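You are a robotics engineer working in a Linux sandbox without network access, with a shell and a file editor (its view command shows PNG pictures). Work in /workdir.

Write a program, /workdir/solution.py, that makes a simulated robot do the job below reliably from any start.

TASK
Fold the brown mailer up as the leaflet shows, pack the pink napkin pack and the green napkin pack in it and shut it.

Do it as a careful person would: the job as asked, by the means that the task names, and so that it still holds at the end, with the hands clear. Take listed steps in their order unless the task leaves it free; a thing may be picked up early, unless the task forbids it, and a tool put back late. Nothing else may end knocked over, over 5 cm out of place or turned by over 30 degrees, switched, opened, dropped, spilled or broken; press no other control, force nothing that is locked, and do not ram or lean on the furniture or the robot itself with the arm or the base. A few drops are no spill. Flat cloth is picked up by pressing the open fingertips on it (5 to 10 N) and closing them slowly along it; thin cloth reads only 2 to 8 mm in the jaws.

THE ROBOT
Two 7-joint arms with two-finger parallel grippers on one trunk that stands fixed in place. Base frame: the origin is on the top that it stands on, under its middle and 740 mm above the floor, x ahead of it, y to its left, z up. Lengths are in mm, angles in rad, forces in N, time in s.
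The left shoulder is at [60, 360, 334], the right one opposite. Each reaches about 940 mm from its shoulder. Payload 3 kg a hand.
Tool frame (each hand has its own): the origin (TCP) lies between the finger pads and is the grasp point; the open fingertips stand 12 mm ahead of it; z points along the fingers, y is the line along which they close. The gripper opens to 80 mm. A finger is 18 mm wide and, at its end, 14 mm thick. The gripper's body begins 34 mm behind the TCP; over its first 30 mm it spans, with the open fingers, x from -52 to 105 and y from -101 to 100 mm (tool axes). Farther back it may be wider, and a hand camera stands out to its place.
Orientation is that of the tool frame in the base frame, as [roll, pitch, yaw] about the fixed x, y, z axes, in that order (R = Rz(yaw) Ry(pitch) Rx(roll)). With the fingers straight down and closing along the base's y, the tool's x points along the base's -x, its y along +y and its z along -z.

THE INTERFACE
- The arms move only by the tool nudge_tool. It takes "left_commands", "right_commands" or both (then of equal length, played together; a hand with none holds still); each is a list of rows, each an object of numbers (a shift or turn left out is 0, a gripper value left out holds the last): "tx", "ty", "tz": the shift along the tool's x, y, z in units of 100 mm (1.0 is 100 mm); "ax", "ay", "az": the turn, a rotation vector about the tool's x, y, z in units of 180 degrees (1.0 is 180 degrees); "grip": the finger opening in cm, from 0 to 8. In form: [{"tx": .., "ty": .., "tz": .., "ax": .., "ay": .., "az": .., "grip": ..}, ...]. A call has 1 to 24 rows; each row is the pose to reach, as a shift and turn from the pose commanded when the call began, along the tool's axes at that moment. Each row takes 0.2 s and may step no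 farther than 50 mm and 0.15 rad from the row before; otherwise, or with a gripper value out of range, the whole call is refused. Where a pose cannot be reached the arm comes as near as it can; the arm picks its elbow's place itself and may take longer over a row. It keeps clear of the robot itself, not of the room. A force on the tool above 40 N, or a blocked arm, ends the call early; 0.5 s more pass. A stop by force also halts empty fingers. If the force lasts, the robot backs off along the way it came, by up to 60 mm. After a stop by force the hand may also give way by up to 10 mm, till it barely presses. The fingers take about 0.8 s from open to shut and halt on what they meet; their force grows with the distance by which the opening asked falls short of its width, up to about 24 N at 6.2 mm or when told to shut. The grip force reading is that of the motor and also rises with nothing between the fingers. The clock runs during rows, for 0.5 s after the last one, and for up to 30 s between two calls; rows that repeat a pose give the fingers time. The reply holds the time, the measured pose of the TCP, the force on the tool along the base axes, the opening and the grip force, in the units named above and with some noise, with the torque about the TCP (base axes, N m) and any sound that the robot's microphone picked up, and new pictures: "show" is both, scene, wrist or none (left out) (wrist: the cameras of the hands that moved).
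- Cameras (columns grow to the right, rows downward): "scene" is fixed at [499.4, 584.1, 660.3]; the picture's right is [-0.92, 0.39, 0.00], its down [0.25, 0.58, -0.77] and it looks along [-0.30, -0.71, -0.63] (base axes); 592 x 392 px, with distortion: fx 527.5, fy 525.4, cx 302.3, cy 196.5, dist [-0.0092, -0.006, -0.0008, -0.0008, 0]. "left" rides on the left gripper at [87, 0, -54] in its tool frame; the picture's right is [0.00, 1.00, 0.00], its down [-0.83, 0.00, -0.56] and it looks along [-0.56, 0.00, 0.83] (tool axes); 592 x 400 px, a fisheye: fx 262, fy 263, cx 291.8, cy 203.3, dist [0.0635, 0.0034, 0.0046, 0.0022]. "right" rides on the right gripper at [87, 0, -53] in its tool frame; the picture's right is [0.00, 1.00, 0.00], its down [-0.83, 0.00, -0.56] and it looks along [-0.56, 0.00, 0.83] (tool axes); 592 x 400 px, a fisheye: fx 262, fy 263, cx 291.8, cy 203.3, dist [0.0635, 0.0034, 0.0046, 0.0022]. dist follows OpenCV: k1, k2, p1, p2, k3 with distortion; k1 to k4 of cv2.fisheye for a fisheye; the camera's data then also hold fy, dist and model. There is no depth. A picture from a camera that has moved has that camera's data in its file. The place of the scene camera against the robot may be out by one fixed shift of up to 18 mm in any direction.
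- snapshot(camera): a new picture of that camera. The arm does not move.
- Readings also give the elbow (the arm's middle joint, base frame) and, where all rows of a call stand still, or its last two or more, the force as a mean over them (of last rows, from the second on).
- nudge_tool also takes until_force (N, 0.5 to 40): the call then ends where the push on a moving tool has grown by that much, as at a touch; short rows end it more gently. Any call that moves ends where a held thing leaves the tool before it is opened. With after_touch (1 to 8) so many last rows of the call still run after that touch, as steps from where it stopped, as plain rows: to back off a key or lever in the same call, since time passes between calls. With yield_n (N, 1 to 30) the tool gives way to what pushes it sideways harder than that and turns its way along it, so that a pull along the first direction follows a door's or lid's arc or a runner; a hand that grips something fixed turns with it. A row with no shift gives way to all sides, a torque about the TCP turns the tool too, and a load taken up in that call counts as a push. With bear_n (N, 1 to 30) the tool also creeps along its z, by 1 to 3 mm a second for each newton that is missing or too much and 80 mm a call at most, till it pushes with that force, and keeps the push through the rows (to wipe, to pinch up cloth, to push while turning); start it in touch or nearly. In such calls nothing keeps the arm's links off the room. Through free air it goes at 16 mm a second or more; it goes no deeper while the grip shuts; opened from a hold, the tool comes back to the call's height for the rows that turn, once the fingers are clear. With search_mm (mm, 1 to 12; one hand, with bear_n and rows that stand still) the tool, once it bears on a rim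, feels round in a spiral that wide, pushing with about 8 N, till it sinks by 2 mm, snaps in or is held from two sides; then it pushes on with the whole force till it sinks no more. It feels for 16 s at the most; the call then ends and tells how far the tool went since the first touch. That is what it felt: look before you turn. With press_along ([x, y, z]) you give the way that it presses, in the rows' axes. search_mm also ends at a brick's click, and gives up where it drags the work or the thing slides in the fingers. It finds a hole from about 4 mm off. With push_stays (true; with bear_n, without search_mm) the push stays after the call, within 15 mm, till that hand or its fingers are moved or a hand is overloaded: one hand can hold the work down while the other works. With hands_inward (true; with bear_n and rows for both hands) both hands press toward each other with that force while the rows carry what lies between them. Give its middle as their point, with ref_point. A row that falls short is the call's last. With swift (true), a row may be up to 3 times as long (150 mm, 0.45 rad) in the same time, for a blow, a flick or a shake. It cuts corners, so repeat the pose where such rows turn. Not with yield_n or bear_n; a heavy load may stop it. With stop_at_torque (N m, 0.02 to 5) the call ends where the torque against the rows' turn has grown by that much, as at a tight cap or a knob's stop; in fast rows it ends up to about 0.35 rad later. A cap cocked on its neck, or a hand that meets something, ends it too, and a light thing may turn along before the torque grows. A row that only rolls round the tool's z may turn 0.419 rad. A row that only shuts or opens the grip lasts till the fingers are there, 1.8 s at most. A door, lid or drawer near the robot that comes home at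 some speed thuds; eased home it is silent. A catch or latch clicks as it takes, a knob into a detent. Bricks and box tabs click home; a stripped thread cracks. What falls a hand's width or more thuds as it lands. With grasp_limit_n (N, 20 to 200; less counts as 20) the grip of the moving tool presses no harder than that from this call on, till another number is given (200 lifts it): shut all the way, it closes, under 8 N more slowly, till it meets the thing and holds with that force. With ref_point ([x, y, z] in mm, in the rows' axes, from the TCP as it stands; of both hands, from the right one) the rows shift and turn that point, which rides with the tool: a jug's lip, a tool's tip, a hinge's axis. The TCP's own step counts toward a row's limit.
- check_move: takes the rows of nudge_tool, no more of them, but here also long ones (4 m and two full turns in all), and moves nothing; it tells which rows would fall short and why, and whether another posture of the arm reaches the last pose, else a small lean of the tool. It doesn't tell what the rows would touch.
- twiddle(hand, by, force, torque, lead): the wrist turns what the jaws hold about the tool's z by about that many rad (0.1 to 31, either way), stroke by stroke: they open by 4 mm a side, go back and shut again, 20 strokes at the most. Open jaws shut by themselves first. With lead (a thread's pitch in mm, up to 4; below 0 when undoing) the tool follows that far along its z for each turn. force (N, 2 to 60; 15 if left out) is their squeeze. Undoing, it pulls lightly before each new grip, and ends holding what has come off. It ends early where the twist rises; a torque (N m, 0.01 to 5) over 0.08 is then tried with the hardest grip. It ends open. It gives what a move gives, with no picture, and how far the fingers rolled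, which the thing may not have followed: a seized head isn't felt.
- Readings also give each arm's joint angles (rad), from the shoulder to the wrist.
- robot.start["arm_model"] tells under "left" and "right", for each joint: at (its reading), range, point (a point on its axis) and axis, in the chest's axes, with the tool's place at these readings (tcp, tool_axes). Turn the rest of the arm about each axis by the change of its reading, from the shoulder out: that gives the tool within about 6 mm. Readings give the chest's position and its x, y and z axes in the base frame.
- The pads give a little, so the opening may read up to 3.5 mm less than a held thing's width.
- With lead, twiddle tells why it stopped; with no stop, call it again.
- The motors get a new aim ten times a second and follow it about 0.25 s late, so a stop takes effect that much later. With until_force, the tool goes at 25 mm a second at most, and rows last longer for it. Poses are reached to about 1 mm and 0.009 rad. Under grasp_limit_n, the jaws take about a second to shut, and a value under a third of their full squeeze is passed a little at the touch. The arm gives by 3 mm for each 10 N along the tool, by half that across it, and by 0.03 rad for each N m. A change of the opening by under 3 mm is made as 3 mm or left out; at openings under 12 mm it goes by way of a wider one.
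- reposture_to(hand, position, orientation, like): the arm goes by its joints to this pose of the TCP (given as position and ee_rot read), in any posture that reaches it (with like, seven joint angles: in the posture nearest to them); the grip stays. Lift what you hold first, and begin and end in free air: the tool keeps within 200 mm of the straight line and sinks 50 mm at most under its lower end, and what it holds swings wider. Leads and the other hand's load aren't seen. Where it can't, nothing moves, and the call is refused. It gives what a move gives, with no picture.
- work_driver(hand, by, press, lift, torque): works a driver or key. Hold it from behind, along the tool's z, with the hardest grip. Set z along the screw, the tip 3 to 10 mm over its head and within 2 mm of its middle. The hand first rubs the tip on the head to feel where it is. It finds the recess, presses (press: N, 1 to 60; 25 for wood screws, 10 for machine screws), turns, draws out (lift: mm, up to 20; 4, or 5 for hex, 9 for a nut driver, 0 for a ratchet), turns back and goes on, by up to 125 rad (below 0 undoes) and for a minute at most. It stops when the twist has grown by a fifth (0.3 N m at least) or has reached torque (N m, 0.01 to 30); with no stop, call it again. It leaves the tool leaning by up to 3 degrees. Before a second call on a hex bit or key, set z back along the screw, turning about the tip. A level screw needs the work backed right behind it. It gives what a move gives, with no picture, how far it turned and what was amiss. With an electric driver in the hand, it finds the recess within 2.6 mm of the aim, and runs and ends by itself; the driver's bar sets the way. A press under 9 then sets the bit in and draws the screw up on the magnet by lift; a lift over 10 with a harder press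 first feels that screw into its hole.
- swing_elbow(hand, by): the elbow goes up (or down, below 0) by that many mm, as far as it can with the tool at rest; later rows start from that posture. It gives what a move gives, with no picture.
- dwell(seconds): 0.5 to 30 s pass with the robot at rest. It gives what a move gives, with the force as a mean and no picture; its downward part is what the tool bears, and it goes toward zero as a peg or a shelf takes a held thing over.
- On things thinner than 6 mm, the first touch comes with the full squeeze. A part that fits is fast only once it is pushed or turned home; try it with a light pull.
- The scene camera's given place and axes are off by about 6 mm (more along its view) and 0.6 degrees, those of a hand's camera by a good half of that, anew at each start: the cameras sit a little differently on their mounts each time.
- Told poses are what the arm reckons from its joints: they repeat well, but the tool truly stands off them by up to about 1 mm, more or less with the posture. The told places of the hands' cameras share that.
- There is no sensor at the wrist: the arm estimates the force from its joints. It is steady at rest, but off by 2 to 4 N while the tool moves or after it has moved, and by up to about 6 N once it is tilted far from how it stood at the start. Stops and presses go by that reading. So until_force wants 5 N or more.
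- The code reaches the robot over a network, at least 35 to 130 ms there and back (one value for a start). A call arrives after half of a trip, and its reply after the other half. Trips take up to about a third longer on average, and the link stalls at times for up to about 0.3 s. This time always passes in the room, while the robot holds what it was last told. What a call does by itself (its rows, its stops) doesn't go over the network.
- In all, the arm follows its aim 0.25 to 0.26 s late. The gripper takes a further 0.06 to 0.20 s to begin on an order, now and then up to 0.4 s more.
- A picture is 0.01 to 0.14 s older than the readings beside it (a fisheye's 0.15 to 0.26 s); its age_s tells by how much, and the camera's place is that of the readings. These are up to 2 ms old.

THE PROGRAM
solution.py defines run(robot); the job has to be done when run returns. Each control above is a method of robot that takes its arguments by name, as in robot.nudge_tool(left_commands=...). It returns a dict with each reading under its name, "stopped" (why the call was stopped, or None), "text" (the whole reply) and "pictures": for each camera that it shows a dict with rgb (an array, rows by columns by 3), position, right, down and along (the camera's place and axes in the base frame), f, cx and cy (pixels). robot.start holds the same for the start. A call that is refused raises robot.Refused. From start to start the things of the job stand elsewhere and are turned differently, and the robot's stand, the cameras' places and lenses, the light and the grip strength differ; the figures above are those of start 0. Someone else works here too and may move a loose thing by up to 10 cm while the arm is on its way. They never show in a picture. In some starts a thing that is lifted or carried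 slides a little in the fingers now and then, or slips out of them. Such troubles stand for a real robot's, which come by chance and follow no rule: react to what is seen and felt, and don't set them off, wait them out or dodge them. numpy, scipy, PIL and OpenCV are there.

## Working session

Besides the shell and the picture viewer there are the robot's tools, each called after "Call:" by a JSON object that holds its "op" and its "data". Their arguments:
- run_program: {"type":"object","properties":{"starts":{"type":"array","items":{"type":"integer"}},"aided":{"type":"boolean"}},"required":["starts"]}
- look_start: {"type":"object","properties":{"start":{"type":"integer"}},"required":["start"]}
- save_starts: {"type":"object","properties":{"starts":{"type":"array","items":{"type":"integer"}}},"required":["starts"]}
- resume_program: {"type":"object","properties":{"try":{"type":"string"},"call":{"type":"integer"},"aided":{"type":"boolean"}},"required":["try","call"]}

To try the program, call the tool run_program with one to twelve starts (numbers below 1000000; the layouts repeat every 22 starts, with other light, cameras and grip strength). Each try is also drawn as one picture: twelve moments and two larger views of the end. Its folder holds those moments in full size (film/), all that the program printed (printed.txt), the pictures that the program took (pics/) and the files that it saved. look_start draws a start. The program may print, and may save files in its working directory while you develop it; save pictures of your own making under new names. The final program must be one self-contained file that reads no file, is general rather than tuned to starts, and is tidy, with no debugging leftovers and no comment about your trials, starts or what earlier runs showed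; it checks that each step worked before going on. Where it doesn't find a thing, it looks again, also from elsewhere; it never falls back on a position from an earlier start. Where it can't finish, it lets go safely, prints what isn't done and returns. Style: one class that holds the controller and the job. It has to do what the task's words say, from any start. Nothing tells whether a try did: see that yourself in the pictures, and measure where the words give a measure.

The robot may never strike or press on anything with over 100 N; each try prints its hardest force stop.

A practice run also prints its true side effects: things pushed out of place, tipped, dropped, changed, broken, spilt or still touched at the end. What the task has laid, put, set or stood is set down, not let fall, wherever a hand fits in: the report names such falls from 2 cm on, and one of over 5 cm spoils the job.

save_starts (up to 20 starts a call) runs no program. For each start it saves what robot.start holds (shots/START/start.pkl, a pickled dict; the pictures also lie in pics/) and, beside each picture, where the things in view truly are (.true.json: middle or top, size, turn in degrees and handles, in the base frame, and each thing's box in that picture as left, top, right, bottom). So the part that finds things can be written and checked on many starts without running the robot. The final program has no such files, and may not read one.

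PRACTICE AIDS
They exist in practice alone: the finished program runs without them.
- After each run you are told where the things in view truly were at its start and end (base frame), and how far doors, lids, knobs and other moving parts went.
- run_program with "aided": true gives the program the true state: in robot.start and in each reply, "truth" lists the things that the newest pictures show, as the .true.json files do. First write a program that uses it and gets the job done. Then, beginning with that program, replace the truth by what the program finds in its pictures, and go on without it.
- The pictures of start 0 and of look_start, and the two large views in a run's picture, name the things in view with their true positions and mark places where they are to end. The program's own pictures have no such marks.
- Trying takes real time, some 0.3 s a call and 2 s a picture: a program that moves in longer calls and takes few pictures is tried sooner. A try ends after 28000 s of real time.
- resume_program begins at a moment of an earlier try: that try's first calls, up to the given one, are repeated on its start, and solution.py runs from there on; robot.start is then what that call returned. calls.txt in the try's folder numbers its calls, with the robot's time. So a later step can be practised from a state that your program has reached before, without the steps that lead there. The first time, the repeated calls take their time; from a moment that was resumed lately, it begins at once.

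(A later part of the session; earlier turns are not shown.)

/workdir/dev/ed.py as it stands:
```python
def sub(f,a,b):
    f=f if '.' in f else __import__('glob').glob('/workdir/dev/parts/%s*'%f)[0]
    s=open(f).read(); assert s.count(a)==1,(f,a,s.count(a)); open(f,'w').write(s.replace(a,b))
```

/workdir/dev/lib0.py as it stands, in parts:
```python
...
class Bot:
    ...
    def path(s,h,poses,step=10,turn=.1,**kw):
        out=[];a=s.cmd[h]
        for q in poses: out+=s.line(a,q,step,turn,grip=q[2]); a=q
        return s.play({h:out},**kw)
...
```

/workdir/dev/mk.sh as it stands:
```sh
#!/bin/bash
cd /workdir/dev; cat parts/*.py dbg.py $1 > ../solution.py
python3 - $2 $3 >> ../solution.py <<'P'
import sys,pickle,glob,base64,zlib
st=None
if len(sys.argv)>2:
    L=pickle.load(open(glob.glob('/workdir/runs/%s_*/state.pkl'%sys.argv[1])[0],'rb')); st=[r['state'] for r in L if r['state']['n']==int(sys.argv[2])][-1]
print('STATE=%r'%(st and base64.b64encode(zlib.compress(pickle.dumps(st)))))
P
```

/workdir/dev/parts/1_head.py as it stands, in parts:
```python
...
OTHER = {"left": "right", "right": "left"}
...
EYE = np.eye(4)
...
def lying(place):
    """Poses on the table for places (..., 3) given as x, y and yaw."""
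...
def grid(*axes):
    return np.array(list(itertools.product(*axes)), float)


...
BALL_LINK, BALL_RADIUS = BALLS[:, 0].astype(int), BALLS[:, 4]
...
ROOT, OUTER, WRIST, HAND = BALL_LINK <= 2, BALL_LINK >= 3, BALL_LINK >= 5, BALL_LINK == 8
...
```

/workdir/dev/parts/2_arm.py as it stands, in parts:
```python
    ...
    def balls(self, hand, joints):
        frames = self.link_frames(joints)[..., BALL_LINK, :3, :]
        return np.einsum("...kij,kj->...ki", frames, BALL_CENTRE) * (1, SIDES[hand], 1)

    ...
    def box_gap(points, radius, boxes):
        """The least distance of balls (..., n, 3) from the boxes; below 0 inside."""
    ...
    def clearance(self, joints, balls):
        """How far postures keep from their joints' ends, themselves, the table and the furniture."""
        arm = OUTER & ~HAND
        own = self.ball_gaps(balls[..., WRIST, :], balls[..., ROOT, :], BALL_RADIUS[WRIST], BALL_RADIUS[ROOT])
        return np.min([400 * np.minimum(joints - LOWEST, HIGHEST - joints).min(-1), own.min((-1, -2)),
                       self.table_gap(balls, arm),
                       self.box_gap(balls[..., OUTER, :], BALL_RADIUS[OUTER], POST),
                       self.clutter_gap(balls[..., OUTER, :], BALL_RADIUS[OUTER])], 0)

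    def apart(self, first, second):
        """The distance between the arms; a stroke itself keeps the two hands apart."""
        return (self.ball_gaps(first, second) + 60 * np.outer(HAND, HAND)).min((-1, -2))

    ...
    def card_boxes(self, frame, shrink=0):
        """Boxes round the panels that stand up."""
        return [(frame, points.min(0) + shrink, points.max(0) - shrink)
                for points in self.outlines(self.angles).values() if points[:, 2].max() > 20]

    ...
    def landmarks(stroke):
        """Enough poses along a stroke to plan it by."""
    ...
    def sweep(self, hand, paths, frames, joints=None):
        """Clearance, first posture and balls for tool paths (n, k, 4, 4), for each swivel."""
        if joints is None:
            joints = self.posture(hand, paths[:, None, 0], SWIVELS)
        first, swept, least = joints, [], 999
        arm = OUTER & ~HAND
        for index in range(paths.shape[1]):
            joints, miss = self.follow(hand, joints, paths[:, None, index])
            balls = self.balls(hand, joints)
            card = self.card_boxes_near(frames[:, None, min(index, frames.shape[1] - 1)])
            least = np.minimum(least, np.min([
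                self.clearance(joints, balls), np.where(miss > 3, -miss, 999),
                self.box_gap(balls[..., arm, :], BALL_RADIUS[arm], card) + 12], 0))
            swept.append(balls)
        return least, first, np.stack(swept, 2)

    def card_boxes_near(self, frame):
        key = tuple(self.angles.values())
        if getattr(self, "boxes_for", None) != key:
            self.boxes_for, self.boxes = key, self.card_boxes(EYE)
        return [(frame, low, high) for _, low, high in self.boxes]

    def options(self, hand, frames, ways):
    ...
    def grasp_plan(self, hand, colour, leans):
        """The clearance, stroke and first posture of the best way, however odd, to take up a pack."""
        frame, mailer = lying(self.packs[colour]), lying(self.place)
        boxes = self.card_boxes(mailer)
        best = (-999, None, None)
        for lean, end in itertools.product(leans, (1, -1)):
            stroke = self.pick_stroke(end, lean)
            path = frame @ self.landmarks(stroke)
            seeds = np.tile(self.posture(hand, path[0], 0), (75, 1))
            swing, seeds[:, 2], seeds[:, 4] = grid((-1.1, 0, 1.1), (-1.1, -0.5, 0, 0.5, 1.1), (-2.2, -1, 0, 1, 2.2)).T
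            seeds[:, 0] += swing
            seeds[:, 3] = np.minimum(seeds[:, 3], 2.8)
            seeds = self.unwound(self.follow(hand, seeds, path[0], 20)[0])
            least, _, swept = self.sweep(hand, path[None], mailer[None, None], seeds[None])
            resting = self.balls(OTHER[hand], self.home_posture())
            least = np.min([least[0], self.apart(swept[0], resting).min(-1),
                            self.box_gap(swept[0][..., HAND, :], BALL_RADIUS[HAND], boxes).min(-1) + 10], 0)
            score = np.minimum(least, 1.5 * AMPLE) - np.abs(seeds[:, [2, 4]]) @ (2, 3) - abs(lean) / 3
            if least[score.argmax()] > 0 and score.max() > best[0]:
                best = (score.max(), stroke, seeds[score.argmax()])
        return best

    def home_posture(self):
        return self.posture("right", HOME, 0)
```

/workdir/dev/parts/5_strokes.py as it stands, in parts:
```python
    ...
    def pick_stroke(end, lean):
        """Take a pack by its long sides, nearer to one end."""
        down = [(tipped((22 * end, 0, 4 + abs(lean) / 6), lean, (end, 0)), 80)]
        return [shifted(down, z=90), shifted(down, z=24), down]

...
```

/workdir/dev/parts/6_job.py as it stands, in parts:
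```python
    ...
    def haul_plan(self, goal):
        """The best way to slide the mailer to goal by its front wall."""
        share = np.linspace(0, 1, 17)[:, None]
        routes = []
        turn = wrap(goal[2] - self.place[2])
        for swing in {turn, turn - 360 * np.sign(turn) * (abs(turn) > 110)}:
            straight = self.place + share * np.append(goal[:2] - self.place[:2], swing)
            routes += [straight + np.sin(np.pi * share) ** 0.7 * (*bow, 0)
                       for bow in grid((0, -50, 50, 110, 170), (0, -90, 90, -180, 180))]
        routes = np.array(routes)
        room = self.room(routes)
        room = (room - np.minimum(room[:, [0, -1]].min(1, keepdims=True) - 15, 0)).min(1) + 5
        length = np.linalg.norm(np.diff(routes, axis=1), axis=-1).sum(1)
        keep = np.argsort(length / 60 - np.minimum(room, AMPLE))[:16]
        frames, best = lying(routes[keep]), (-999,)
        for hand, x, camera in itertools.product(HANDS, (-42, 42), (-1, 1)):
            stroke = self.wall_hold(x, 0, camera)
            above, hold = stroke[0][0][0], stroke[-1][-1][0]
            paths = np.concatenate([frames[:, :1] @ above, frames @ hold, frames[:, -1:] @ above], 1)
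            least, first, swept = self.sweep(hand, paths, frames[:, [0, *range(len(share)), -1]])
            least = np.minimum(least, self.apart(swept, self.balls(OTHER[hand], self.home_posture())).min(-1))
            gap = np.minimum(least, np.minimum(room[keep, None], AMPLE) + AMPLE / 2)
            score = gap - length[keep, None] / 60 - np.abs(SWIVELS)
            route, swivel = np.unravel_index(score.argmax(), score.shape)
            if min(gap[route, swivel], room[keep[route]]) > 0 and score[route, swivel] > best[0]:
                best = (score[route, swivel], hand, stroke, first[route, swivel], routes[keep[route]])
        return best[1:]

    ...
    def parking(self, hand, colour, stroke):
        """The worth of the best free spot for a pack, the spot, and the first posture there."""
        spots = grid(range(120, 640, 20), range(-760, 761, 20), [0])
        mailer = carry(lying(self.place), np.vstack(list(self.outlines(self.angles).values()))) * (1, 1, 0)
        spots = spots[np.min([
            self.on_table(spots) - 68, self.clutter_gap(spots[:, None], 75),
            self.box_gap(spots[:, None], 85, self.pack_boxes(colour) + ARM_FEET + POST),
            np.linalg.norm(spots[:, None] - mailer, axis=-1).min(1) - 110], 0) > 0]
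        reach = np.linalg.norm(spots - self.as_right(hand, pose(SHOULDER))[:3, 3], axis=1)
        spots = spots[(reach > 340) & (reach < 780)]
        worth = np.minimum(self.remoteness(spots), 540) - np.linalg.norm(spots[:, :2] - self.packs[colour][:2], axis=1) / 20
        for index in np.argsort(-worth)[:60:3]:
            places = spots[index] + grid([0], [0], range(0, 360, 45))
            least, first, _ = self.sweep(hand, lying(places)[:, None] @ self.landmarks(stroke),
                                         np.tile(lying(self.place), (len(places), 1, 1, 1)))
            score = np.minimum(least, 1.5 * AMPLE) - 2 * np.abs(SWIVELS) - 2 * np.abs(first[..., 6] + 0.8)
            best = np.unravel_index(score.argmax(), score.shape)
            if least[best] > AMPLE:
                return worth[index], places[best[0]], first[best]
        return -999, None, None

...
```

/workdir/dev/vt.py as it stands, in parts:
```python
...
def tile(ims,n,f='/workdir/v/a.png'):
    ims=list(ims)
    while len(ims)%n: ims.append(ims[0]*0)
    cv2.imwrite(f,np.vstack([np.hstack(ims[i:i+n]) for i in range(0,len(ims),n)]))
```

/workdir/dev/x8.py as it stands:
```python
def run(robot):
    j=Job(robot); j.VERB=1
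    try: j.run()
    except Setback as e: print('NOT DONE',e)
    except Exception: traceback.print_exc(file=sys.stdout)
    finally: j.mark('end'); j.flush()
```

```bash
cd /workdir/dev; python3 - <<'E'
from ed import sub
sub('2','''    def card_boxes_near(self, frame):
        key = tuple(self.angles.values())
        if getattr(self, "boxes_for", None) != key:
            self.boxes_for, self.boxes = key, self.card_boxes(EYE)
        return [(frame, low, high) for _, low, high in self.boxes]
''','''    def solo_sweep(self, hand, paths, frames, joints=None):
        """A sweep while the other arm rests."""
        least, first, swept = self.sweep(hand, paths, frames, joints)
        return np.minimum(least, self.apart(swept, self.balls(OTHER[hand], self.home_posture())).min(-1)), first, swept
''')
sub('2','''        arm = OUTER & ~HAND
        for index in range(paths.shape[1]):''','''        arm, boxes = OUTER & ~HAND, self.card_boxes(EYE)
        for index in range(paths.shape[1]):''')
sub('2','''            card = self.card_boxes_near(frames[:, None, min(index, frames.shape[1] - 1)])
''','''            card = [(frames[:, None, min(index, frames.shape[1] - 1)], low, high) for _, low, high in boxes]
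''')
sub('2','''            least, _, swept = self.sweep(hand, path[None], mailer[None, None], seeds[None])
            resting = self.balls(OTHER[hand], self.home_posture())
            least = np.min([least[0], self.apart(swept[0], resting).min(-1),
                            self.box_gap(swept[0][..., HAND, :], BALL_RADIUS[HAND], boxes).min(-1) + 10], 0)
''','''            least, _, swept = self.solo_sweep(hand, path[None], mailer[None, None], seeds[None])
            least = np.minimum(least[0], self.box_gap(swept[0][..., HAND, :], BALL_RADIUS[HAND], boxes).min(-1) + 10)
''')
sub('6','''            least, first, swept = self.sweep(hand, paths, frames[:, [0, *range(len(share)), -1]])
            least = np.minimum(least, self.apart(swept, self.balls(OTHER[hand], self.home_posture())).min(-1))
''','''            least, first, _ = self.solo_sweep(hand, paths, frames[:, [0, *range(len(share)), -1]])
''')
sub('6','''        for index in np.argsort(-worth)[:60:3]:
            places = spots[index] + grid([0], [0], range(0, 360, 45))
            least, first, _ = self.sweep(hand, lying(places)[:, None] @ self.landmarks(stroke),
                                         np.tile(lying(self.place), (len(places), 1, 1, 1)))
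''','''        upright = self.pick_stroke(np.sign(stroke[0][0][0][0, 3]), 0)
        for index in np.argsort(-worth)[::2]:
            places = spots[index] + grid([0], [0], range(0, 360, 45))
            least, first, _ = self.solo_sweep(hand, lying(places)[:, None] @ self.landmarks(stroke + upright),
                                              np.tile(lying(self.place), (len(places), 1, 1, 1)))
''')
sub('6','(reach > 340) & (reach < 780)','(reach > 290) & (reach < 760)')
E
./mk.sh x8.py; timeout -s INT 570 python3 mock.py 0 packing 2>&1 | cut -c1-150
```

```text
== laying the green pack aside: call 177 t0 cpu1
== laying the pink pack aside: call 177 t0 cpu1
== raising the front wall: call 177 t0 cpu1
== raising the back wall: call 177 t0 cpu1
== rolling the side walls: call 177 t0 cpu1
== packing the pink pack: call 177 t0 cpu1
pick right pink [ 261. -488. -128.] [ 0.4 -0.4 -0.8  3.  -1.   0.8 -3.5]
      !! {'right q4': 3.03}
180 above M-1-0-1 bw=90 lwt=90 liw=90 rwt=90 riw=90 |r F0,0,0 w80.0
      !! {'right q4': 3.02}
181 pick M-1-0-1  |r F0,0,0 w80.0
182 down M-1-0-1  |r F0,0,0 w80.0
183 grip M-1-0-1  |r F0,0,0 w51.2
      !! {'right q4': 3.03}
184 pick M-1-0-1  |r F0,0,-0 w51.1
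set down [ 180. -640.   90.]
186 set_down M-1-0-1  |r F0,0,-0 w49.6
187 set_down M-1-0-1  |r F0,0,-0 w50.8
188 set_down M-1-0-1  |r F0,0,0 w80.0
189 above M-1-0-1  |r F0,0,0 w80.0
prepared right [312.5 -38.  -46.3] gap 28
pick right pink [ 180.  -639.7   90. ] [-0.7 -0.1 -0.6  3.  -0.2  0.3 -2.6]
192 above M+0+0+0  |r F0,0,0 w80.0
193 pick M+0+0+0  |r F0,0,0 w80.0
194 down M+0+0+0  |r F0,0,0 w80.0
195 grip M+0+0+0  |r F0,0,0 w51.2
196 pick M+0+0+0  |r F0,0,-0 w51.1
199 stow M+0+0+0  |r F0,0,-0 w50.9
200 down M+0+0+0  |r F0,0,-0 w49.9
201 stow M+0+0+0  |r F0,0,0 w60.0
202 away M+0+0+0  |r F0,0,0 w60.0
== packing the green pack: call 205 t64 cpu7
prepared right [312.5 -38.  -46.3] gap 28
pick right green [ 320.1 -600.  -180. ] [-0.8 -0.1 -0.   2.9  0.   0.3 -0.8]
207 above M+0+0+0  |r F0,0,0 w80.0
208 pick M+0+0+0  |r F0,0,0 w80.0
209 down M+0+0+0  |r F0,0,0 w80.0
210 grip M+0+0+0  |r F0,0,0 w51.2
211 pick M+0+0+0  |r F0,0,-0 w51.1
214 stow M+0+0+0  |r F0,0,-0 w49.9
215 down M+0+0+0  |r F0,0,-0 w49.5
216 stow M+0+0+0  |r F0,0,0 w60.0
217 away M+0+0+0  |r F0,0,0 w60.0
== folding the lid's wings: call 220 t94 cpu10
prepared right [312.5 -38.  -46.3] gap 19
224 take_wall M+0+0+0  |l F0,0,0 w72.0
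      !! {'left_l6_0|tuck flap': 5.0}
225 hold M-0-0+0  |l F0,-3,6 w1.0 e2
226 grip M-0-1-0  |l F1,-3,9 w1.0 e2
227 fold_wing M-0-1-0  |l F2,-8,20 w1.6 e6
      !! {'left_l6_0|tuck flap': 12.0}
229 fold_flap M-1-0+0  |r F0,0,0 w80.0
      !! {'left_l6_0|tuck flap': -3.0, 'left_l6_0|lid': 8.0, 'left_l7_0|lid': 0.0, 'left_l7_0|tuck flap': 2.0}
      !! {'left_l6_0|tuck flap': 12.0}
231 fold M-3+0+2 ld=-8 rw=142 |r F1,-3,2 w79.8
      !! {'left_l6_0|tuck flap': 11.0}
233 away M-2-1+0 ld=0 rw=82 |r F0,0,0 w80.0
      !! {'left_l6_0|tuck flap': 11.0}
235 leave_wall M-2-0+0  |l F0,0,0 w72.0
236 leave_wall M-2-0+0  |l F0,0,0 w72.0
prepared right [311.3 -37.  -46.3] gap 19
240 take_wall M+0+0+0  |l F0,0,0 w72.0
      !! {'left_l6_0|tuck flap': 3.0}
241 hold M-1-0+0  |l F0,-3,6 w1.5 e2
      !! {'left_l6_0|tuck flap': 9.0}
242 grip M-1-1-0  |l F0,-3,8 w1.0 e2
      !! {'left_l6_0|tuck flap': 9.0}
243 fold_wing M-1-1-0  |l F2,-8,19 w1.9 e5
      !! {'left_l6_0|tuck flap': 8.0, 'left_l6_0|lid': 12.0}
      !! {'left_l6_0|tuck flap': 8.0, 'left_l6_0|lid': 12.0}
245 fold_flap M-1-1-0  |r F0,0,0 w80.0
      !! {'left_l6_0|tuck flap': 6.0, 'left_l6_0|lid': 11.0}
      !! {'left_l6_0|tuck flap': 10.0}
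247 fold M-2+1+1 ld=-8 rw=143 |r F2,-3,2 w79.8
      !! {'left_l6_0|lid': 10.0, 'left_l6_0|tuck flap': 5.0}
249 away M-2-1+0 ld=0 rw=84 |r F0,0,0 w80.0
      !! {'left_l6_0|lid': 12.0, 'left_l6_0|tuck flap': 8.0}
      !! {'left_l6_0|tuck flap': 9.0}
251 leave_wall M-1-0+0  |l F0,0,0 w72.0
252 leave_wall M-1-0+0  |l F0,0,0 w72.0
haul right [310.2 -36.4 -46.3] [300.1 -38.2 -83.2] [ 290.  -40. -120.]
258 take_wall M+0+0+0  |r F0,0,0 w72.0
259 hold M+0-0+0  |r F-0,-2,5 w1.9 e2
260 grip M+0-1-0  |r F-0,-4,8 w1.0 e2
262 haul M-11-18-72  |r F-4,-3,15 w1.0 e4
263 leave_wall M+1+0+1  |r F0,0,0 w72.0
264 leave_wall M+1+0+1  |r F0,0,0 w72.0
prepared left [ 290.   -40.7 -118.6] gap 19
269 take_wall M+0+0+0  |r F0,0,0 w72.0
270 hold M+0-0+0  |r F-0,-3,5 w1.9 e2
271 grip M+0-1+0  |r F-0,-5,9 w1.0 e3
272 fold_wing M+0-2+0  |r F-0,-10,20 w1.8 e6
274 fold_flap M-0-1+0  |l F0,0,0 w80.0
276 fold M+2+2-2 ld=-8 lw=142 |l F-1,-3,2 w79.8
278 away M+1-1-0 ld=0 lw=81 |l F0,0,0 w80.0
280 leave_wall M+1-0+0  |r F0,0,0 w72.0
281 leave_wall M+1-0+0  |r F0,0,0 w72.0
prepared left [ 289.3  -41.  -118.4] gap 18
286 take_wall M+0+0+0  |r F0,0,0 w72.0
287 hold M+0+0+0  |r F-0,0,0 w1.0
288 grip M+0+0+0  |r F-0,0,0 w1.9
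289 fold_wing M+0+0+0  |r F-0,0,12 w2.7 e4
291 fold_flap M+0+0+0  |l F0,0,0 w80.0
293 fold M+1+1-1 ld=-7 lw=145 |l F-2,-3,1 w79.7
295 away M-1-1+0 ld=0 lw=85 |l F0,0,0 w80.0
297 leave_wall M-1-1+0  |r F0,0,0 w72.0
298 leave_wall M-1-1+0  |r F0,0,0 w72.0
== creasing the tuck: call 300 t340 cpu102
prepared left [ 288.6  -39.3 -118.3] gap 27
303 take_wall M+0+0+0  |r F0,0,0 w72.0
304 hold M+0-0+0  |r F0,-1,0 w1.0
305 grip M+0-0+0  |r F0,-1,0 w1.8
306 kink_tuck M+0-0+0  |r F-2,-0,12 w2.6 e4
308 kink_tuck M+0-0+0  |l F0,0,0 w60.0
309 hold M+0-0+0  |l F0,0,0 w1.0
310 grip M+0-0+0  |l F0,0,0 w1.8
311 kink M+0+1-0 bw=89 ld=-12 t=45 |l F2,-5,-3 w2.7
313 away M+0-1+0 bw=90 ld=0 t=25 |l F0,0,0 w50.0
316 leave_wall M-0-1+0  |r F0,0,0 w72.0
317 leave_wall M-0-1+0  |r F0,0,0 w72.0
== folding the tuck: call 321 t402 cpu122
323 fold_tuck M+0+0+0  |r F0,0,0 w80.0
324 fold_tuck M+0+0+0 ld=3 t=67 |r F0,-2,6 w80.0 e2
325 fold_tuck M+0+1+0 tilt3 t=111 |r F0,-1,4 w80.0
327 away M-0+3+0 ld=0 t=65 |r F0,0,0 w80.0
== shutting the lid: call 330 t440 cpu127
332 shut_lid M+0+0+0 t=73 |r F-0,-0,1 w70.0
333 mount M+0+0+0 ld=11 t=129 |r F-0,-2,11 w27.0 e3
334 part M+0+0+0 ld=27 t=126 |r F0,-4,8 w30.6 e3
335 part M-0-5+0 ld=34 rwt=91 |r F-1,11,30 w34.3 e9
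336 part M-0-6+0 ld=33 t=128 rwt=90 |r F-0,1,4 w33.0
Setback (shutting the lid): the right hand was stopped (right hand): force 42 N.
337 let_go M-0-8+0 ld=17 t=75 |r F0,0,0 w57.0
338 rise M-0-8+0  |r F0,0,0 w57.0
343 shut_lid M+0+0+0  |r F0,0,0 w70.0
344 mount M-0+5+0 tilt22 ld=55 lw=87 rw=87 |r F-0,-2,7 w27.0 e2
345 part M-0+3+0 tilt17 ld=66 |r F-0,-3,6 w30.3 e2
346 part M+0+19-0 ld=62 |r F-1,1,2 w30.7
347 part M+0+19-0 ld=73 t=77 |r F-0,-1,2 w30.8
348 part M+0+20-0 ld=82 t=74 |r F-0,-3,5 w34.0 e2
349 loose M-0+15+0 ld=74 |r F0,2,2 w70.2
350 shut M-0+14+0 fw=91 bw=92 ld=86 t=60 |r F-0,-2,16 w69.7 e5
352 away M-0+10+0 fw=90 bw=90 ld=54 t=75 |r F0,0,0 w70.0
358 shut_lid M+0+0+0 ld=51 |r F0,0,0 w70.0
360 mount M+0+4-0  |r F0,0,0 w26.7
361 part M+0+4-0  |r F0,0,0 w29.9
362 part M+0+4-0 ld=64 |r F-0,0,1 w30.8
363 part M+0+4-0 ld=78 |r F-0,0,2 w30.7
364 part M-0+4-0 fw=92 bw=92 ld=87 t=63 |r F-0,-8,18 w33.7 e7
365 loose M-0+1+0 fw=90 bw=91 ld=72 t=75 |r F0,1,2 w70.2
366 shut M-0+1+0 ld=85 t=60 |r F-0,-3,16 w69.6 e5
368 away M-0-4+0 ld=54 t=75 |r F0,0,0 w70.0
374 shut_lid M+0+0+0 ld=52 |r F0,0,0 w70.0
376 mount M-0+4+0  |r F0,0,0 w26.7
377 part M-0+4+0  |r F0,0,0 w29.9
378 part M+0+4+0 ld=64 |r F-0,0,1 w30.8
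379 part M+0+4+0 ld=78 |r F-0,0,2 w30.7
380 part M+0+4+0 fw=92 ld=87 t=63 |r F0,-8,20 w33.5 e7
381 loose M-0+1+0 fw=90 ld=72 t=75 |r F0,1,2 w70.2
382 shut M+0+1+0 ld=85 t=60 |r F0,-3,16 w69.6 e5
384 away M-0-3+0 ld=54 t=75 |r F0,0,0 w70.0
NOT DONE shutting the lid did not work
== end: call 388 t626 cpu188
real 184.92125034332275
```

Call:
{"op": "run_program", "data": {"starts": [0,3,8,13,14,17,1,12], "aided": true}}

```text
start 0: the program ran to its end; ended at 820 s after 315 calls; force stops 5, the hardest at 43 N; side effects: none; picture: runs/041_start0/film.png
truly, at the start (base frame, mm): brown mailer middle [261.0, -123.0, 2.0], turned 129.0 degrees; pink napkin pack middle [261.0, -488.0, 8.0], turned -128.0 degrees; brown mailer inside top [258.0, -126.0, 3.0], turned 129.0 degrees; green napkin pack middle [152.0, 217.0, 8.0], turned -92.0 degrees; brown mailer left front ear middle [405.0, -163.0, 2.0], turned to -0.0 degrees (shut 90.0, open 0.0); brown mailer front wall middle [330.0, -68.0, 2.0], turned to 0.0 degrees (shut 90.0, open 0.0); brown mailer left wall top middle [362.0, -249.0, 2.0], turned to 0.0 degrees (shut 90.0, open 0.0); brown mailer left outer wall middle [342.0, -223.0, 2.0], turned to -0.0 degrees (shut 90.0, open 0.0); brown mailer left inner wall middle [382.0, -274.0, 2.0], turned to 0.0 degrees (shut 90.0, open 0.0); brown mailer right front ear middle [253.0, 26.0, 2.0], turned to -0.0 degrees (shut 90.0, open 0.0)
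truly, at the end (base frame, mm): brown mailer middle [314.0, -39.0, 2.0], turned -44.0 degrees; pink napkin pack middle [261.0, -488.0, 8.0], turned -128.0 degrees; brown mailer inside top [317.0, -36.0, 3.0], turned -44.0 degrees; green napkin pack middle [318.0, -601.0, 8.0], turned 180.0 degrees; brown mailer tuck flap middle [399.0, 48.0, 191.0], turned to 1.0 degrees (shut 90.0, open 0.0); brown mailer right lid wing middle [460.0, -45.0, 113.0], turned to 1.2 degrees (shut 90.0, open 0.0); brown mailer lid middle [382.0, 31.0, 111.0], turned to 4.5 degrees (shut 90.0, open 0.0); brown mailer right inner wall middle [430.0, -152.0, 46.0], turned to 72.0 degrees (shut 90.0, open 0.0); brown mailer right front ear middle [353.0, -132.0, 35.0], turned to 93.6 degrees (shut 90.0, open 0.0); brown mailer right back ear middle [416.0, -75.0, 37.0], turned to 81.3 degrees (shut 90.0, open 0.0); brown mailer right wall top middle [428.0, -150.0, 16.0], turned to 4.2 degrees (shut 90.0, open 0.0); brown mailer right outer wall middle [405.0, -128.0, 8.0], turned to 13.4 degrees (shut 90.0, open 0.0); brown mailer front wall middle [268.0, -85.0, 30.0], turned to 77.7 degrees (shut 90.0, open 0.0); brown mailer left lid wing middle [304.0, 107.0, 112.0], turned to 0.2 degrees (shut 90.0, open 0.0); brown mailer back wall middle [363.0, 11.0, 29.0], turned to 68.4 degrees (shut 90.0, open 0.0); brown mailer left front ear middle [182.0, -1.0, 29.0], turned to -0.9 degrees (shut 90.0, open 0.0)
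truly, parts that move: brown mailer left front ear turns from 90 (shut) to 0 (open) degrees: -0 at the start, -1.8 to -0 on the way, -0.9 at the end; brown mailer front wall turns from 90 (shut) to 0 (open) degrees: 0 at the start, 0 to 135.2 on the way, 77.7 at the end; brown mailer left wall top turns from 90 (shut) to 0 (open) degrees: 0 at the start, -0.4 to 0.7 on the way, 0.3 at the end; brown mailer left outer wall turns from 90 (shut) to 0 (open) degrees: -0 at the start, -1.8 to 0.9 on the way, 0.4 at the end; brown mailer left inner wall turns from 90 (shut) to 0 (open) degrees: 0 at the start, 0 to 1.1 on the way, 0.2 at the end; brown mailer right front ear turns from 90 (shut) to 0 (open) degrees: -0 at the start, -1.8 to 156.7 on the way, 93.6 at the end; brown mailer right inner wall turns from 90 (shut) to 0 (open) degrees: 0 at the start, 0 to 127 on the way, 72 at the end; brown mailer right wall top turns from 90 (shut) to 0 (open) degrees: 0 at the start, -17.7 to 69.2 on the way, 4.2 at the end
F3,-1,3 w34.6
253 lock M-15+0+1  |r F0,-3,10 w34.2
Setback (rolling the side walls): the right hand was stopped in row 18 (right hand): the force on the tool passed its limit at 42 N (the readings are from after the stop); the commanded pose is now the measured one.
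254 let_go M-15+0+1 fw=78 |l F-1,2,-1 w26.8
255 rise M-15+0+1 ld=4 |l F-1,2,-1 w26.8
256 let_go M-15+0+1 rbe=82 row=53 rwt=4 riw=76 |r F-2,-0,-1 w58.1
257 rise M-15+0+1  |r F-0,1,2 w58.1
262 find[0.001] [305.8 -27.6 -44.4] err [ 1.1 -0.9  0.4] rfe=87+3 rwt=4+8 
haul left [305.8 -27.6 -44.4] [310.4 -33.8 -44.7] [315. -40. -45.]
  265 glance [ 1.2 -1.2  0. ] 0.010 0.008 true [ 0.2 -1.4  0.4]
266 take_wall M+1-1+0  |l F1,2,0 w71.8
267 hold M+2-0+0 fw=90 |l F0,0,1 w2.8
268 grip M+2-0+0  |l F0,0,2 w2.8
269 haul M+17-2-1  |l F-1,0,-0 w2.8
270 leave_wall M+1-0+0 fw=78 |l F-1,1,-0 w71.8
271 leave_wall M+1-0+0  |l F-0,1,-0 w71.8
275 find[0.0] [315.8 -39.9 -44.6] err [ 0.9 -0.7 -0.4] rfe=88+3 rwt=4+8 BAD
prepared right [316. -41. -45.] gap 13
  278 glance [1.4 0.6 0.5] 0.003 0.002 true [0. 0. 0.]
279 take_wall M+0+0+0  |l F-0,2,1 w71.8
280 hold M-1+1+0 fw=90 |l F1,1,0 w2.9
281 grip M-1+1+0  |l F-2,3,8 w2.9
282 fold_side M-1+1+0  |l F-1,3,13 w2.9 e4
285 fold_flap M-1+1+0  |r F-1,0,2 w0.0
286 fold M-24+23+19 rfe=89 rbe=86 row=82 rwt=3 riw=66 |r F1,-2,1 w0.0
288 away M-8+11+7 rbe=82 row=61 rwt=-7 riw=46 |r F0,-3,-2 w0.0 e2
291 fold_flap M-2+1+0 bw=65 row=49 rwt=-4 riw=57 |r F-1,2,2 w79.4
293 fold M-31+3+7 bw=70 rfe=156 rbe=98 row=92 rwt=32 riw=74 |r F33,13,7 w73.2 e11
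295 away M-13+1+0 rfe=94 rbe=81 row=53 rwt=5 riw=72 |r F-1,0,1 w79.4
297 push_wall M-13+1+0  |r F0,2,3 w53.5
299 push M-13+1+0  |r F-1,3,1 w53.5
301 away M-14+0+0  |r F-1,2,3 w53.5
303 fold_side M-13+1+0  |r F0,2,2 w0.0
304 lift M-13+1+0  |r F-1,0,2 w0.0
305 fold M-13+1+0 row=8 rwt=8 riw=91 |r F1,1,2 w70.1
306 down M-11+0+0 tilt2 row=-2 riw=116 |r F-2,-0,7 w62.2
Setback (rolling the side walls): the right hand was stopped in row 11 (right hand): the force on the tool passed its limit at 43 N (the readings are from after the stop); the commanded pose is now the measured one.
307 let_go M-11+0+0 tilt2 fw=78 rwt=6 |l F0,3,1 w26.6 e2
308 rise M-11+0+0 tilt2  |l F0,2,-1 w26.6 e3
309 let_go M-3+0+1 row=13 rwt=4 riw=72 |r F-0,1,-0 w80.0
310 rise M-3+0+1  |r F-1,-0,0 w80.0
315 find[0.001] [313.3 -37.5 -44.4] err [ 1.5 -0.6  0.4] rfe=94-9 rbe=81+3 row=13-14 rwt=4+86 riw=72+18 BAD
NOT DONE rolling the side walls did not work
== end: call 315 t820 cpu57

start 3: the program ran to its end; ended at 192 s after 114 calls; force stops 0; side effects: none; picture: runs/041_start3/film.png
truly, at the start (base frame, mm): brown mailer middle [165.0, 172.0, 2.0], turned 96.0 degrees; pink napkin pack middle [28.0, -138.0, 8.0], turned -63.0 degrees; brown mailer inside top [161.0, 172.0, 3.0], turned 96.0 degrees; green napkin pack middle [198.0, 529.0, 8.0], turned 50.0 degrees; brown mailer left front ear middle [263.0, 61.0, 2.0], turned to -0.0 degrees (shut 90.0, open 0.0); brown mailer front wall middle [252.0, 181.0, 2.0], turned to 0.0 degrees (shut 90.0, open 0.0); brown mailer left inner wall middle [184.0, -20.0, 2.0], turned to 0.0 degrees (shut 90.0, open 0.0); brown mailer left wall top middle [181.0, 12.0, 2.0], turned to 0.0 degrees (shut 90.0, open 0.0); brown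 mailer left outer wall middle [177.0, 45.0, 2.0], turned to -0.0 degrees (shut 90.0, open 0.0)
truly, at the end (base frame, mm): brown mailer middle [165.0, 172.0, 2.0], turned 96.0 degrees; pink napkin pack middle [28.0, -138.0, 8.0], turned -63.0 degrees; brown mailer inside top [161.0, 172.0, 3.0], turned 96.0 degrees; green napkin pack middle [198.0, 529.0, 8.0], turned 50.0 degrees; brown mailer front wall middle [252.0, 181.0, 2.0], turned to 0.0 degrees (shut 90.0, open 0.0); brown mailer back wall middle [76.0, 164.0, 2.0], turned to -0.0 degrees (shut 90.0, open 0.0); brown mailer right outer wall middle [152.0, 300.0, 2.0], turned to -0.0 degrees (shut 90.0, open 0.0); brown mailer left outer wall middle [177.0, 45.0, 2.0], turned to -0.0 degrees (shut 90.0, open 0.0); brown mailer right front ear middle [239.0, 302.0, 2.0], turned to -0.0 degrees (shut 90.0, open 0.0); brown mailer left front ear middle [263.0, 61.0, 2.0], turned to -0.0 degrees (shut 90.0, open 0.0); brown mailer right back ear middle [66.0, 284.0, 2.0], turned to 0.0 degrees (shut 90.0, open 0.0); brown mailer right wall top middle [149.0, 332.0, 2.0], turned to 0.0 degrees (shut 90.0, open 0.0); brown mailer left back ear middle [90.0, 43.0, 2.0], turned to 0.0 degrees (shut 90.0, open 0.0); brown mailer left wall top middle [181.0, 12.0, 2.0], turned to 0.0 degrees (shut 90.0, open 0.0); brown mailer right inner wall middle [145.0, 365.0, 2.0], turned to 0.0 degrees (shut 90.0, open 0.0); brown mailer left inner wall middle [184.0, -20.0, 2.0], turned to 0.0 degrees (shut 90.0, open 0.0)
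truly, parts that move: brown mailer left front ear turns from 90 (shut) to 0 (open) degrees: -0 at the start, -0 to -0 on the way, -0 at the end; brown mailer front wall turns from 90 (shut) to 0 (open) degrees: 0 at the start, 0 to 0 on the way, 0 at the end; brown mailer left inner wall turns from 90 (shut) to 0 (open) degrees: 0 at the start, 0 to 0 on the way, 0 at the end; brown mailer left wall top turns from 90 (shut) to 0 (open) degrees: 0 at the start, 0 to 0 on the way, 0 at the end; brown mailer left outer wall turns from 90 (shut) to 0 (open) degrees: -0 at the start, -0 to -0 on the way, -0 at the end; brown mailer right inner wall turns from 90 (shut) to 0 (open) degrees: 0 at the start, 0 to 0 on the way, 0 at the end; brown mailer right wall top turns from 90 (shut) to 0 (open) degrees: 0 at the start, 0 to 0 on the way, 0 at the end; brown mailer right front ear turns from 90 (shut) to 0 (open) degrees: -0 at the start, -0 to -0 on the way, -0 at the end
  30 pack pink [  29.6 -137.5  117.8] err [1.6 0.5 0.8] z 8.0 tilt 0
  30 pack green [198.7 526.9  50.7] err [ 0.7 -2.1  0.7] z 8.0 tilt 0
30 survey [164.8 171.8  95.8] err [ 0.1 -0.3  0.2]  
table [[-1.0, 0.0, 448.0], [0.0, -1.0, 444.0], [1.0, 0.0, 298.0], [0.0, 1.0, 848.0]]
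== laying the green pack aside: call 30 t46 cpu4
== laying the pink pack aside: call 30 t46 cpu4
pick left pink [  29.6 -137.5  117.8] [ 2.7  0.7 -1.1  2.3  0.9  0.8 -3.2]
Setback (laying the pink pack aside): the left arm finds no free way.
  34 pack pink None [  28. -138.  -63.]
  47 pack pink [  29.8 -137.3  117.6] err [1.8 0.7 0.6] z 8.0 tilt 0
51 find[0.001] [164.9 172.2  95.8] err [-0.2 -0.1  0.2]  
pick left pink [  29.8 -137.3  117.6] [ 2.7  0.7 -1.1  2.3  0.9  0.8 -3.2]
Setback (laying the pink pack aside): the left arm finds no free way.
  55 pack pink None [  28. -138.  -63.]
  68 pack pink [  30.  -137.7  118.1] err [2.  0.3 1.1] z 8.0 tilt 0
72 find[0.001] [164.7 172.1  95.8] err [-0.1 -0.2  0.2]  
pick left pink [  30.  -137.7  118.1] [ 2.7  0.7 -1.1  2.3  0.9  0.8 -3.2]
Setback (laying the pink pack aside): the left arm finds no free way.
  76 pack pink None [  28. -138.  -63.]
  89 pack pink [  29.8 -137.5  118. ] err [1.8 0.5 1. ] z 8.0 tilt 0
93 find[0.001] [164.8 172.2  95.8] err [-0.2 -0.2  0.2]  
pick left pink [  29.8 -137.5  118. ] [ 2.7  0.7 -1.1  2.3  0.9  0.8 -3.2]
Setback (laying the pink pack aside): the left arm finds no free way.
  97 pack pink None [  28. -138.  -63.]
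  110 pack pink [  29.8 -137.5  118.7] err [1.8 0.5 1.7] z 8.0 tilt 0
114 find[0.001] [164.8 172.2  95.8] err [-0.2 -0.2  0.2]  
NOT DONE laying the pink pack aside did not work
== end: call 114 t192 cpu11

start 8: the program ran to its end; ended at 386 s after 178 calls; force stops 0; side effects: mailer on the floor; picture: runs/041_start8/film.png
truly, at the start (base frame, mm): brown mailer middle [116.0, 182.0, 2.0], turned 69.0 degrees; pink napkin pack middle [199.0, -88.0, 8.0], turned 57.0 degrees; brown mailer inside top [112.0, 183.0, 3.0], turned 69.0 degrees; green napkin pack middle [59.0, 566.0, 8.0], turned -71.0 degrees
truly, at the end (base frame, mm): brown mailer middle [413.0, -294.0, -738.0], turned -47.0 degrees; pink napkin pack middle [200.0, 641.0, 8.0], turned 90.0 degrees; brown mailer inside top [416.0, -292.0, -737.0], turned -47.0 degrees; green napkin pack middle [59.0, 566.0, 8.0], turned -71.0 degrees
truly, parts that move: brown mailer right inner wall turns from 90 (shut) to 0 (open) degrees: 0 at the start, 0 to 0 on the way, -0 at the end; brown mailer right wall top turns from 90 (shut) to 0 (open) degrees: 0 at the start, 0 to 0 on the way, 0 at the end; brown mailer front wall turns from 90 (shut) to 0 (open) degrees: 0 at the start, 0 to 134.4 on the way, 77.1 at the end; brown mailer right front ear turns from 90 (shut) to 0 (open) degrees: -0 at the start, -0.5 to -0 on the way, -0.5 at the end; brown mailer left front ear turns from 90 (shut) to 0 (open) degrees: -0 at the start, -0.5 to -0 on the way, -0.5 at the end; brown mailer right outer wall turns from 90 (shut) to 0 (open) degrees: -0 at the start, -0 to 0.2 on the way, 0.2 at the end; brown mailer left inner wall turns from 90 (shut) to 0 (open) degrees: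 0 at the start, 0 to 0 on the way, -0 at the end; brown mailer left wall top turns from 90 (shut) to 0 (open) degrees: 0 at the start, 0 to 0.4 on the way, 0.4 at the end
 [-0.5 -0.3  0.4]
85 take_wall M-0+0+0  |r F-0,0,1 w72.0
86 hold M-0+0+0 fw=90 |r F1,-1,0 w2.7
87 grip M-0+0+0  |r F1,-1,-0 w2.7
90 haul M-55-40-163  |r F-0,-2,0 w2.7
91 leave_wall M-1+1+0 fw=77 |r F-1,2,-0 w71.7
92 leave_wall M-1+1+0  |r F-1,-0,-1 w71.7
   posture right off 0.19 False
   posture right off 0.19 True
FIND FAILED the mailer does not look as it should
105 find[1.0, 21.358, 92.711] [215. 120. 270.] err [414. 198.  43.]  BAD
haul left [ 413. -294.  -47.] [ 314.  -207.   -68.5] [ 215. -120.  -90.]
  109 glance [0.6 0.5 0. ] 22.017 22.467 true [0. 0. 0.]
110 take_wall M+0+0+0  |l F1,1,2 w72.0
111 hold M+0+0+0  |l F1,-2,0 w0.0
112 grip M+0+0+0  |l F1,-2,0 w0.0
Setback (raising the back wall): the card is not between the fingers.
113 let_go M+0+0+0  |l F2,-1,-2 w24.0
114 rise M+0+0+0  |l F2,-2,-0 w24.0
FIND FAILED the mailer does not look as it should
123 find[1.0, 4.526, 4.532] [ 413. -294.  -47.] err [0. 0. 0.]  
haul left [ 413. -294.  -47.] [ 314.  -207.   -68.5] [ 215. -120.  -90.]
  127 glance [1.2 1.1 0.1] 21.458 22.815 true [0. 0. 0.]
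128 take_wall M+0+0+0  |l F2,-1,-0 w72.3
129 hold M+0+0+0  |l F1,-1,1 w0.0
130 grip M+0+0+0  |l F1,-1,0 w0.0
Setback (raising the back wall): the card is not between the fingers.
131 let_go M+0+0+0  |l F1,-1,-2 w24.0
132 rise M+0+0+0  |l F3,-1,1 w24.0
FIND FAILED the mailer does not look as it should
141 find[1.0, 4.551, 4.397] [ 413. -294.  -47.] err [0. 0. 0.]  
haul left [ 413. -294.  -47.] [ 314.  -207.   -68.5] [ 215. -120.  -90.]
  145 glance [0. 0. 0.] 21.792 21.792 true [0. 0. 0.]
146 take_wall M+0+0+0  |l F2,-2,1 w71.7
147 hold M+0+0+0  |l F1,-2,-0 w0.0
148 grip M+0+0+0  |l F1,-2,-0 w0.0
Setback (raising the back wall): the card is not between the fingers.
149 let_go M+0+0+0  |l F0,-0,1 w24.0
150 rise M+0+0+0  |l F3,-1,-1 w24.0
FIND FAILED the mailer does not look as it should
159 find[1.0, 4.496, 4.534] [ 413. -294.  -47.] err [0. 0. 0.]  
haul left [ 413. -294.  -47.] [ 314.  -207.   -68.5] [ 215. -120.  -90.]
  164 glance [0.3 0.2 2.2] 22.411 23.829 true [0. 0. 0.]
165 take_wall M+0+0+0  |l F1,-1,-1 w71.8
166 hold M+0+0+0  |l F2,-2,-0 w0.0
167 grip M+0+0+0  |l F2,-2,-1 w0.0
Setback (raising the back wall): the card is not between the fingers.
168 let_go M+0+0+0  |l F2,0,-1 w24.0
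169 rise M+0+0+0  |l F-1,-1,-2 w24.0
FIND FAILED the mailer does not look as it should
178 find[1.0, 4.441, 4.53] [ 413. -294.  -47.] err [0. 0. 0.]  
NOT DONE raising the back wall did not work
== end: call 178 t386 cpu42

start 13: the program ran to its end; ended at 166 s after 103 calls; force stops 0; side effects: none; picture: runs/041_start13/film.png
truly, at the start (base frame, mm): brown mailer middle [255.0, 24.0, 2.0], turned 69.0 degrees; pink napkin pack middle [242.0, -340.0, 8.0], turned 165.0 degrees; brown mailer inside top [251.0, 25.0, 3.0], turned 69.0 degrees; green napkin pack middle [218.0, 317.0, 8.0], turned -127.0 degrees; brown mailer right front ear middle [380.0, 105.0, 2.0], turned to -0.0 degrees (shut 90.0, open 0.0); brown mailer right inner wall middle [325.0, 204.0, 2.0], turned to 0.0 degrees (shut 90.0, open 0.0); brown mailer right wall top middle [313.0, 174.0, 2.0], turned to 0.0 degrees (shut 90.0, open 0.0); brown mailer right outer wall middle [301.0, 143.0, 2.0], turned to -0.0 degrees (shut 90.0, open 0.0); brown mailer left front ear middle [292.0, -121.0, 2.0], turned to -0.0 degrees (shut 90.0, open 0.0); brown mailer front wall middle [337.0, -8.0, 2.0], turned to 0.0 degrees (shut 90.0, open 0.0); brown mailer right back ear middle [217.0, 168.0, 2.0], turned to 0.0 degrees (shut 90.0, open 0.0)
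truly, at the end (base frame, mm): brown mailer middle [255.0, 24.0, 2.0], turned 69.0 degrees; pink napkin pack middle [302.0, 542.0, 8.0], turned -135.0 degrees; brown mailer inside top [251.0, 25.0, 3.0], turned 69.0 degrees; green napkin pack middle [218.0, 317.0, 8.0], turned -127.0 degrees; brown mailer front wall middle [337.0, -8.0, 2.0], turned to 0.0 degrees (shut 90.0, open 0.0); brown mailer back wall middle [172.0, 56.0, 2.0], turned to -0.0 degrees (shut 90.0, open 0.0); brown mailer left outer wall middle [208.0, -96.0, 2.0], turned to -0.0 degrees (shut 90.0, open 0.0); brown mailer right outer wall middle [301.0, 143.0, 2.0], turned to -0.0 degrees (shut 90.0, open 0.0); brown mailer left front ear middle [292.0, -121.0, 2.0], turned to -0.0 degrees (shut 90.0, open 0.0); brown mailer right front ear middle [380.0, 105.0, 2.0], turned to -0.0 degrees (shut 90.0, open 0.0); brown mailer left back ear middle [130.0, -58.0, 2.0], turned to 0.0 degrees (shut 90.0, open 0.0); brown mailer right back ear middle [217.0, 168.0, 2.0], turned to 0.0 degrees (shut 90.0, open 0.0); brown mailer left wall top middle [196.0, -126.0, 2.0], turned to 0.0 degrees (shut 90.0, open 0.0); brown mailer right wall top middle [313.0, 174.0, 2.0], turned to 0.0 degrees (shut 90.0, open 0.0); brown mailer left inner wall middle [185.0, -156.0, 2.0], turned to 0.0 degrees (shut 90.0, open 0.0); brown mailer right inner wall middle [325.0, 204.0, 2.0], turned to 0.0 degrees (shut 90.0, open 0.0)
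truly, parts that move: brown mailer right front ear turns from 90 (shut) to 0 (open) degrees: -0 at the start, -0 to -0 on the way, -0 at the end; brown mailer right inner wall turns from 90 (shut) to 0 (open) degrees: 0 at the start, 0 to 0 on the way, 0 at the end; brown mailer right wall top turns from 90 (shut) to 0 (open) degrees: 0 at the start, 0 to 0 on the way, 0 at the end; brown mailer right outer wall turns from 90 (shut) to 0 (open) degrees: -0 at the start, -0 to -0 on the way, -0 at the end; brown mailer left front ear turns from 90 (shut) to 0 (open) degrees: -0 at the start, -0 to -0 on the way, -0 at the end; brown mailer front wall turns from 90 (shut) to 0 (open) degrees: 0 at the start, 0 to 0 on the way, 0 at the end; brown mailer right back ear turns from 90 (shut) to 0 (open) degrees: 0 at the start, 0 to 0 on the way, 0 at the end; brown mailer back wall turns from 90 (shut) to 0 (open) degrees: -0 at the start, -0 to -0 on the way, -0 at the end
  30 pack pink [ 235.5 -339.6  164.6] err [-6.5  0.4 -0.4] z 8.0 tilt 0
  30 pack green [222.7 315.3  52.2] err [ 4.7 -1.7 -0.8] z 8.0 tilt 0
30 survey [253.6  23.5  68.1] err [ 0.9 -1.1  0.9]  
table [[-1.0, 0.011, 349.088], [-0.011, -1.0, 648.573], [1.0, -0.011, 396.505], [0.011, 1.0, 651.14]]
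== laying the pink pack aside: call 30 t45 cpu4
pick left pink [ 235.5 -339.6  164.6] [ 0.7  1.5  1.3  0.9 -0.9  1.5 -1.9]
34 above M+1-1+1  |l F-1,2,1 w80.1
  36 pack pink [ 238.7 -339.4  164.7] err [-3.3  0.6 -0.3] z 8.0 tilt 0
37 pick M+1-1+1  |l F-0,1,1 w80.1
38 down M+1-1+1  |l F-1,2,0 w80.1
39 grip M+1-1+1  |l F-1,1,3 w50.4
40 pick M+1-1+1  |l F0,2,-0 w50.4
set down [300. 540. 225.]
43 set_down M+1-1+1  |l F0,1,-0 w50.1
44 set_down M+1-1+1  |l F1,1,1 w50.1
45 set_down M+1-1+1  |l F1,1,1 w80.1
46 above M+1-1+1  |l F1,1,-0 w80.1
  48 pack pink [300.7 538.3  44.4] err [-1.3 -3.7 -0.6] z 8.0 tilt 0
== laying the green pack aside: call 48 t80 cpu5
Setback (laying the green pack aside): no arm can lay the green pack aside.
49 let_go M+1-1+1  |l F-1,1,0 w80.1
50 rise M+1-1+1  |l F-0,1,0 w80.1
  53 pack green [219.9 319.6  52. ] err [ 1.9  2.6 -1. ] z 8.0 tilt 0
56 find[0.001] [253.9  23.7  68.1] err [ 0.7 -0.9  0.9]  
Setback (laying the green pack aside): no arm can lay the green pack aside.
  60 pack green None [ 218.  317. -127.]
  73 pack green [220.8 318.   53.5] err [2.8 1.  0.5] z 8.0 tilt 0
76 find[0.001] [252.7  23.   68. ] err [ 1.8 -1.8  1. ]  
Setback (laying the green pack aside): no arm can lay the green pack aside.
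  80 pack green [218.  319.1  52.3] err [-0.   2.1 -0.7] z 8.0 tilt 0
83 find[0.001] [254.   24.2  68.1] err [ 0.2 -1.   0.9]  
Setback (laying the green pack aside): no arm can lay the green pack aside.
  87 pack green None [ 218.  317. -127.]
  100 pack green [220.9 317.9  54.6] err [2.9 0.9 1.6] z 8.0 tilt 0
103 find[0.001] [252.5  22.8  68. ] err [ 2.  -1.8  1. ]  
NOT DONE laying the green pack aside did not work
== end: call 103 t166 cpu8

start 14: the program ran to its end; ended at 119 s after 73 calls; force stops 0; side effects: green pack is still touched; picture: runs/041_start14/film.png
truly, at the start (base frame, mm): brown mailer middle [145.0, -165.0, 2.0], turned 109.0 degrees; pink napkin pack middle [186.0, -568.0, 8.0], turned 120.0 degrees; brown mailer inside top [141.0, -166.0, 3.0], turned 109.0 degrees; green napkin pack middle [168.0, 175.0, 8.0], turned -144.0 degrees
truly, at the end (base frame, mm): brown mailer middle [145.0, -165.0, 2.0], turned 109.0 degrees; pink napkin pack middle [186.0, -568.0, 8.0], turned 120.0 degrees; brown mailer inside top [141.0, -166.0, 3.0], turned 109.0 degrees; green napkin pack middle [294.0, -1.0, 389.0], turned 179.0 degrees; wooden rail middle [150.0, 875.0, 8.0], turned -180.0 degrees; wooden rail middle [150.0, 930.0, 8.0], turned -180.0 degrees; wooden rail middle [150.0, 985.0, 8.0], turned -180.0 degrees; brown mailer right front ear middle [188.0, -22.0, 2.0], turned to -0.0 degrees (shut 90.0, open 0.0); brown mailer front wall middle [228.0, -136.0, 2.0], turned to 0.0 degrees (shut 90.0, open 0.0)
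truly, parts that move: brown mailer right front ear turns from 90 (shut) to 0 (open) degrees: -0 at the start, -0 to -0 on the way, -0 at the end; brown mailer front wall turns from 90 (shut) to 0 (open) degrees: 0 at the start, 0 to 0 on the way, 0 at the end; brown mailer left front ear turns from 90 (shut) to 0 (open) degrees: -0 at the start, -0 to -0 on the way, -0 at the end; brown mailer left outer wall turns from 90 (shut) to 0 (open) degrees: -0 at the start, -0 to -0 on the way, -0 at the end; brown mailer left inner wall turns from 90 (shut) to 0 (open) degrees: 0 at the start, 0 to 0 on the way, 0 at the end; brown mailer left wall top turns from 90 (shut) to 0 (open) degrees: 0 at the start, 0 to 0 on the way, 0 at the end; brown mailer right outer wall turns from 90 (shut) to 0 (open) degrees: -0 at the start, -0 to -0 on the way, -0 at the end; brown mailer right inner wall turns from 90 (shut) to 0 (open) degrees: 0 at the start, 0 to 0 on the way, 0 at the end
  30 pack pink [ 184.  -569.1  119.4] err [-2.  -1.1 -0.6] z 8.0 tilt 0
  30 pack green [167.6 176.2  35.6] err [-0.4  1.2 -0.4] z 8.0 tilt 0
30 survey [ 143.1 -165.1  108.8] err [-0.5 -1.9  0.2]  
table [[-1.0, 0.008, 398.825], [-0.008, -1.0, 797.79], [1.0, -0.008, 349.338], [0.008, 1.0, 494.73]]
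== laying the pink pack aside: call 30 t45 cpu4
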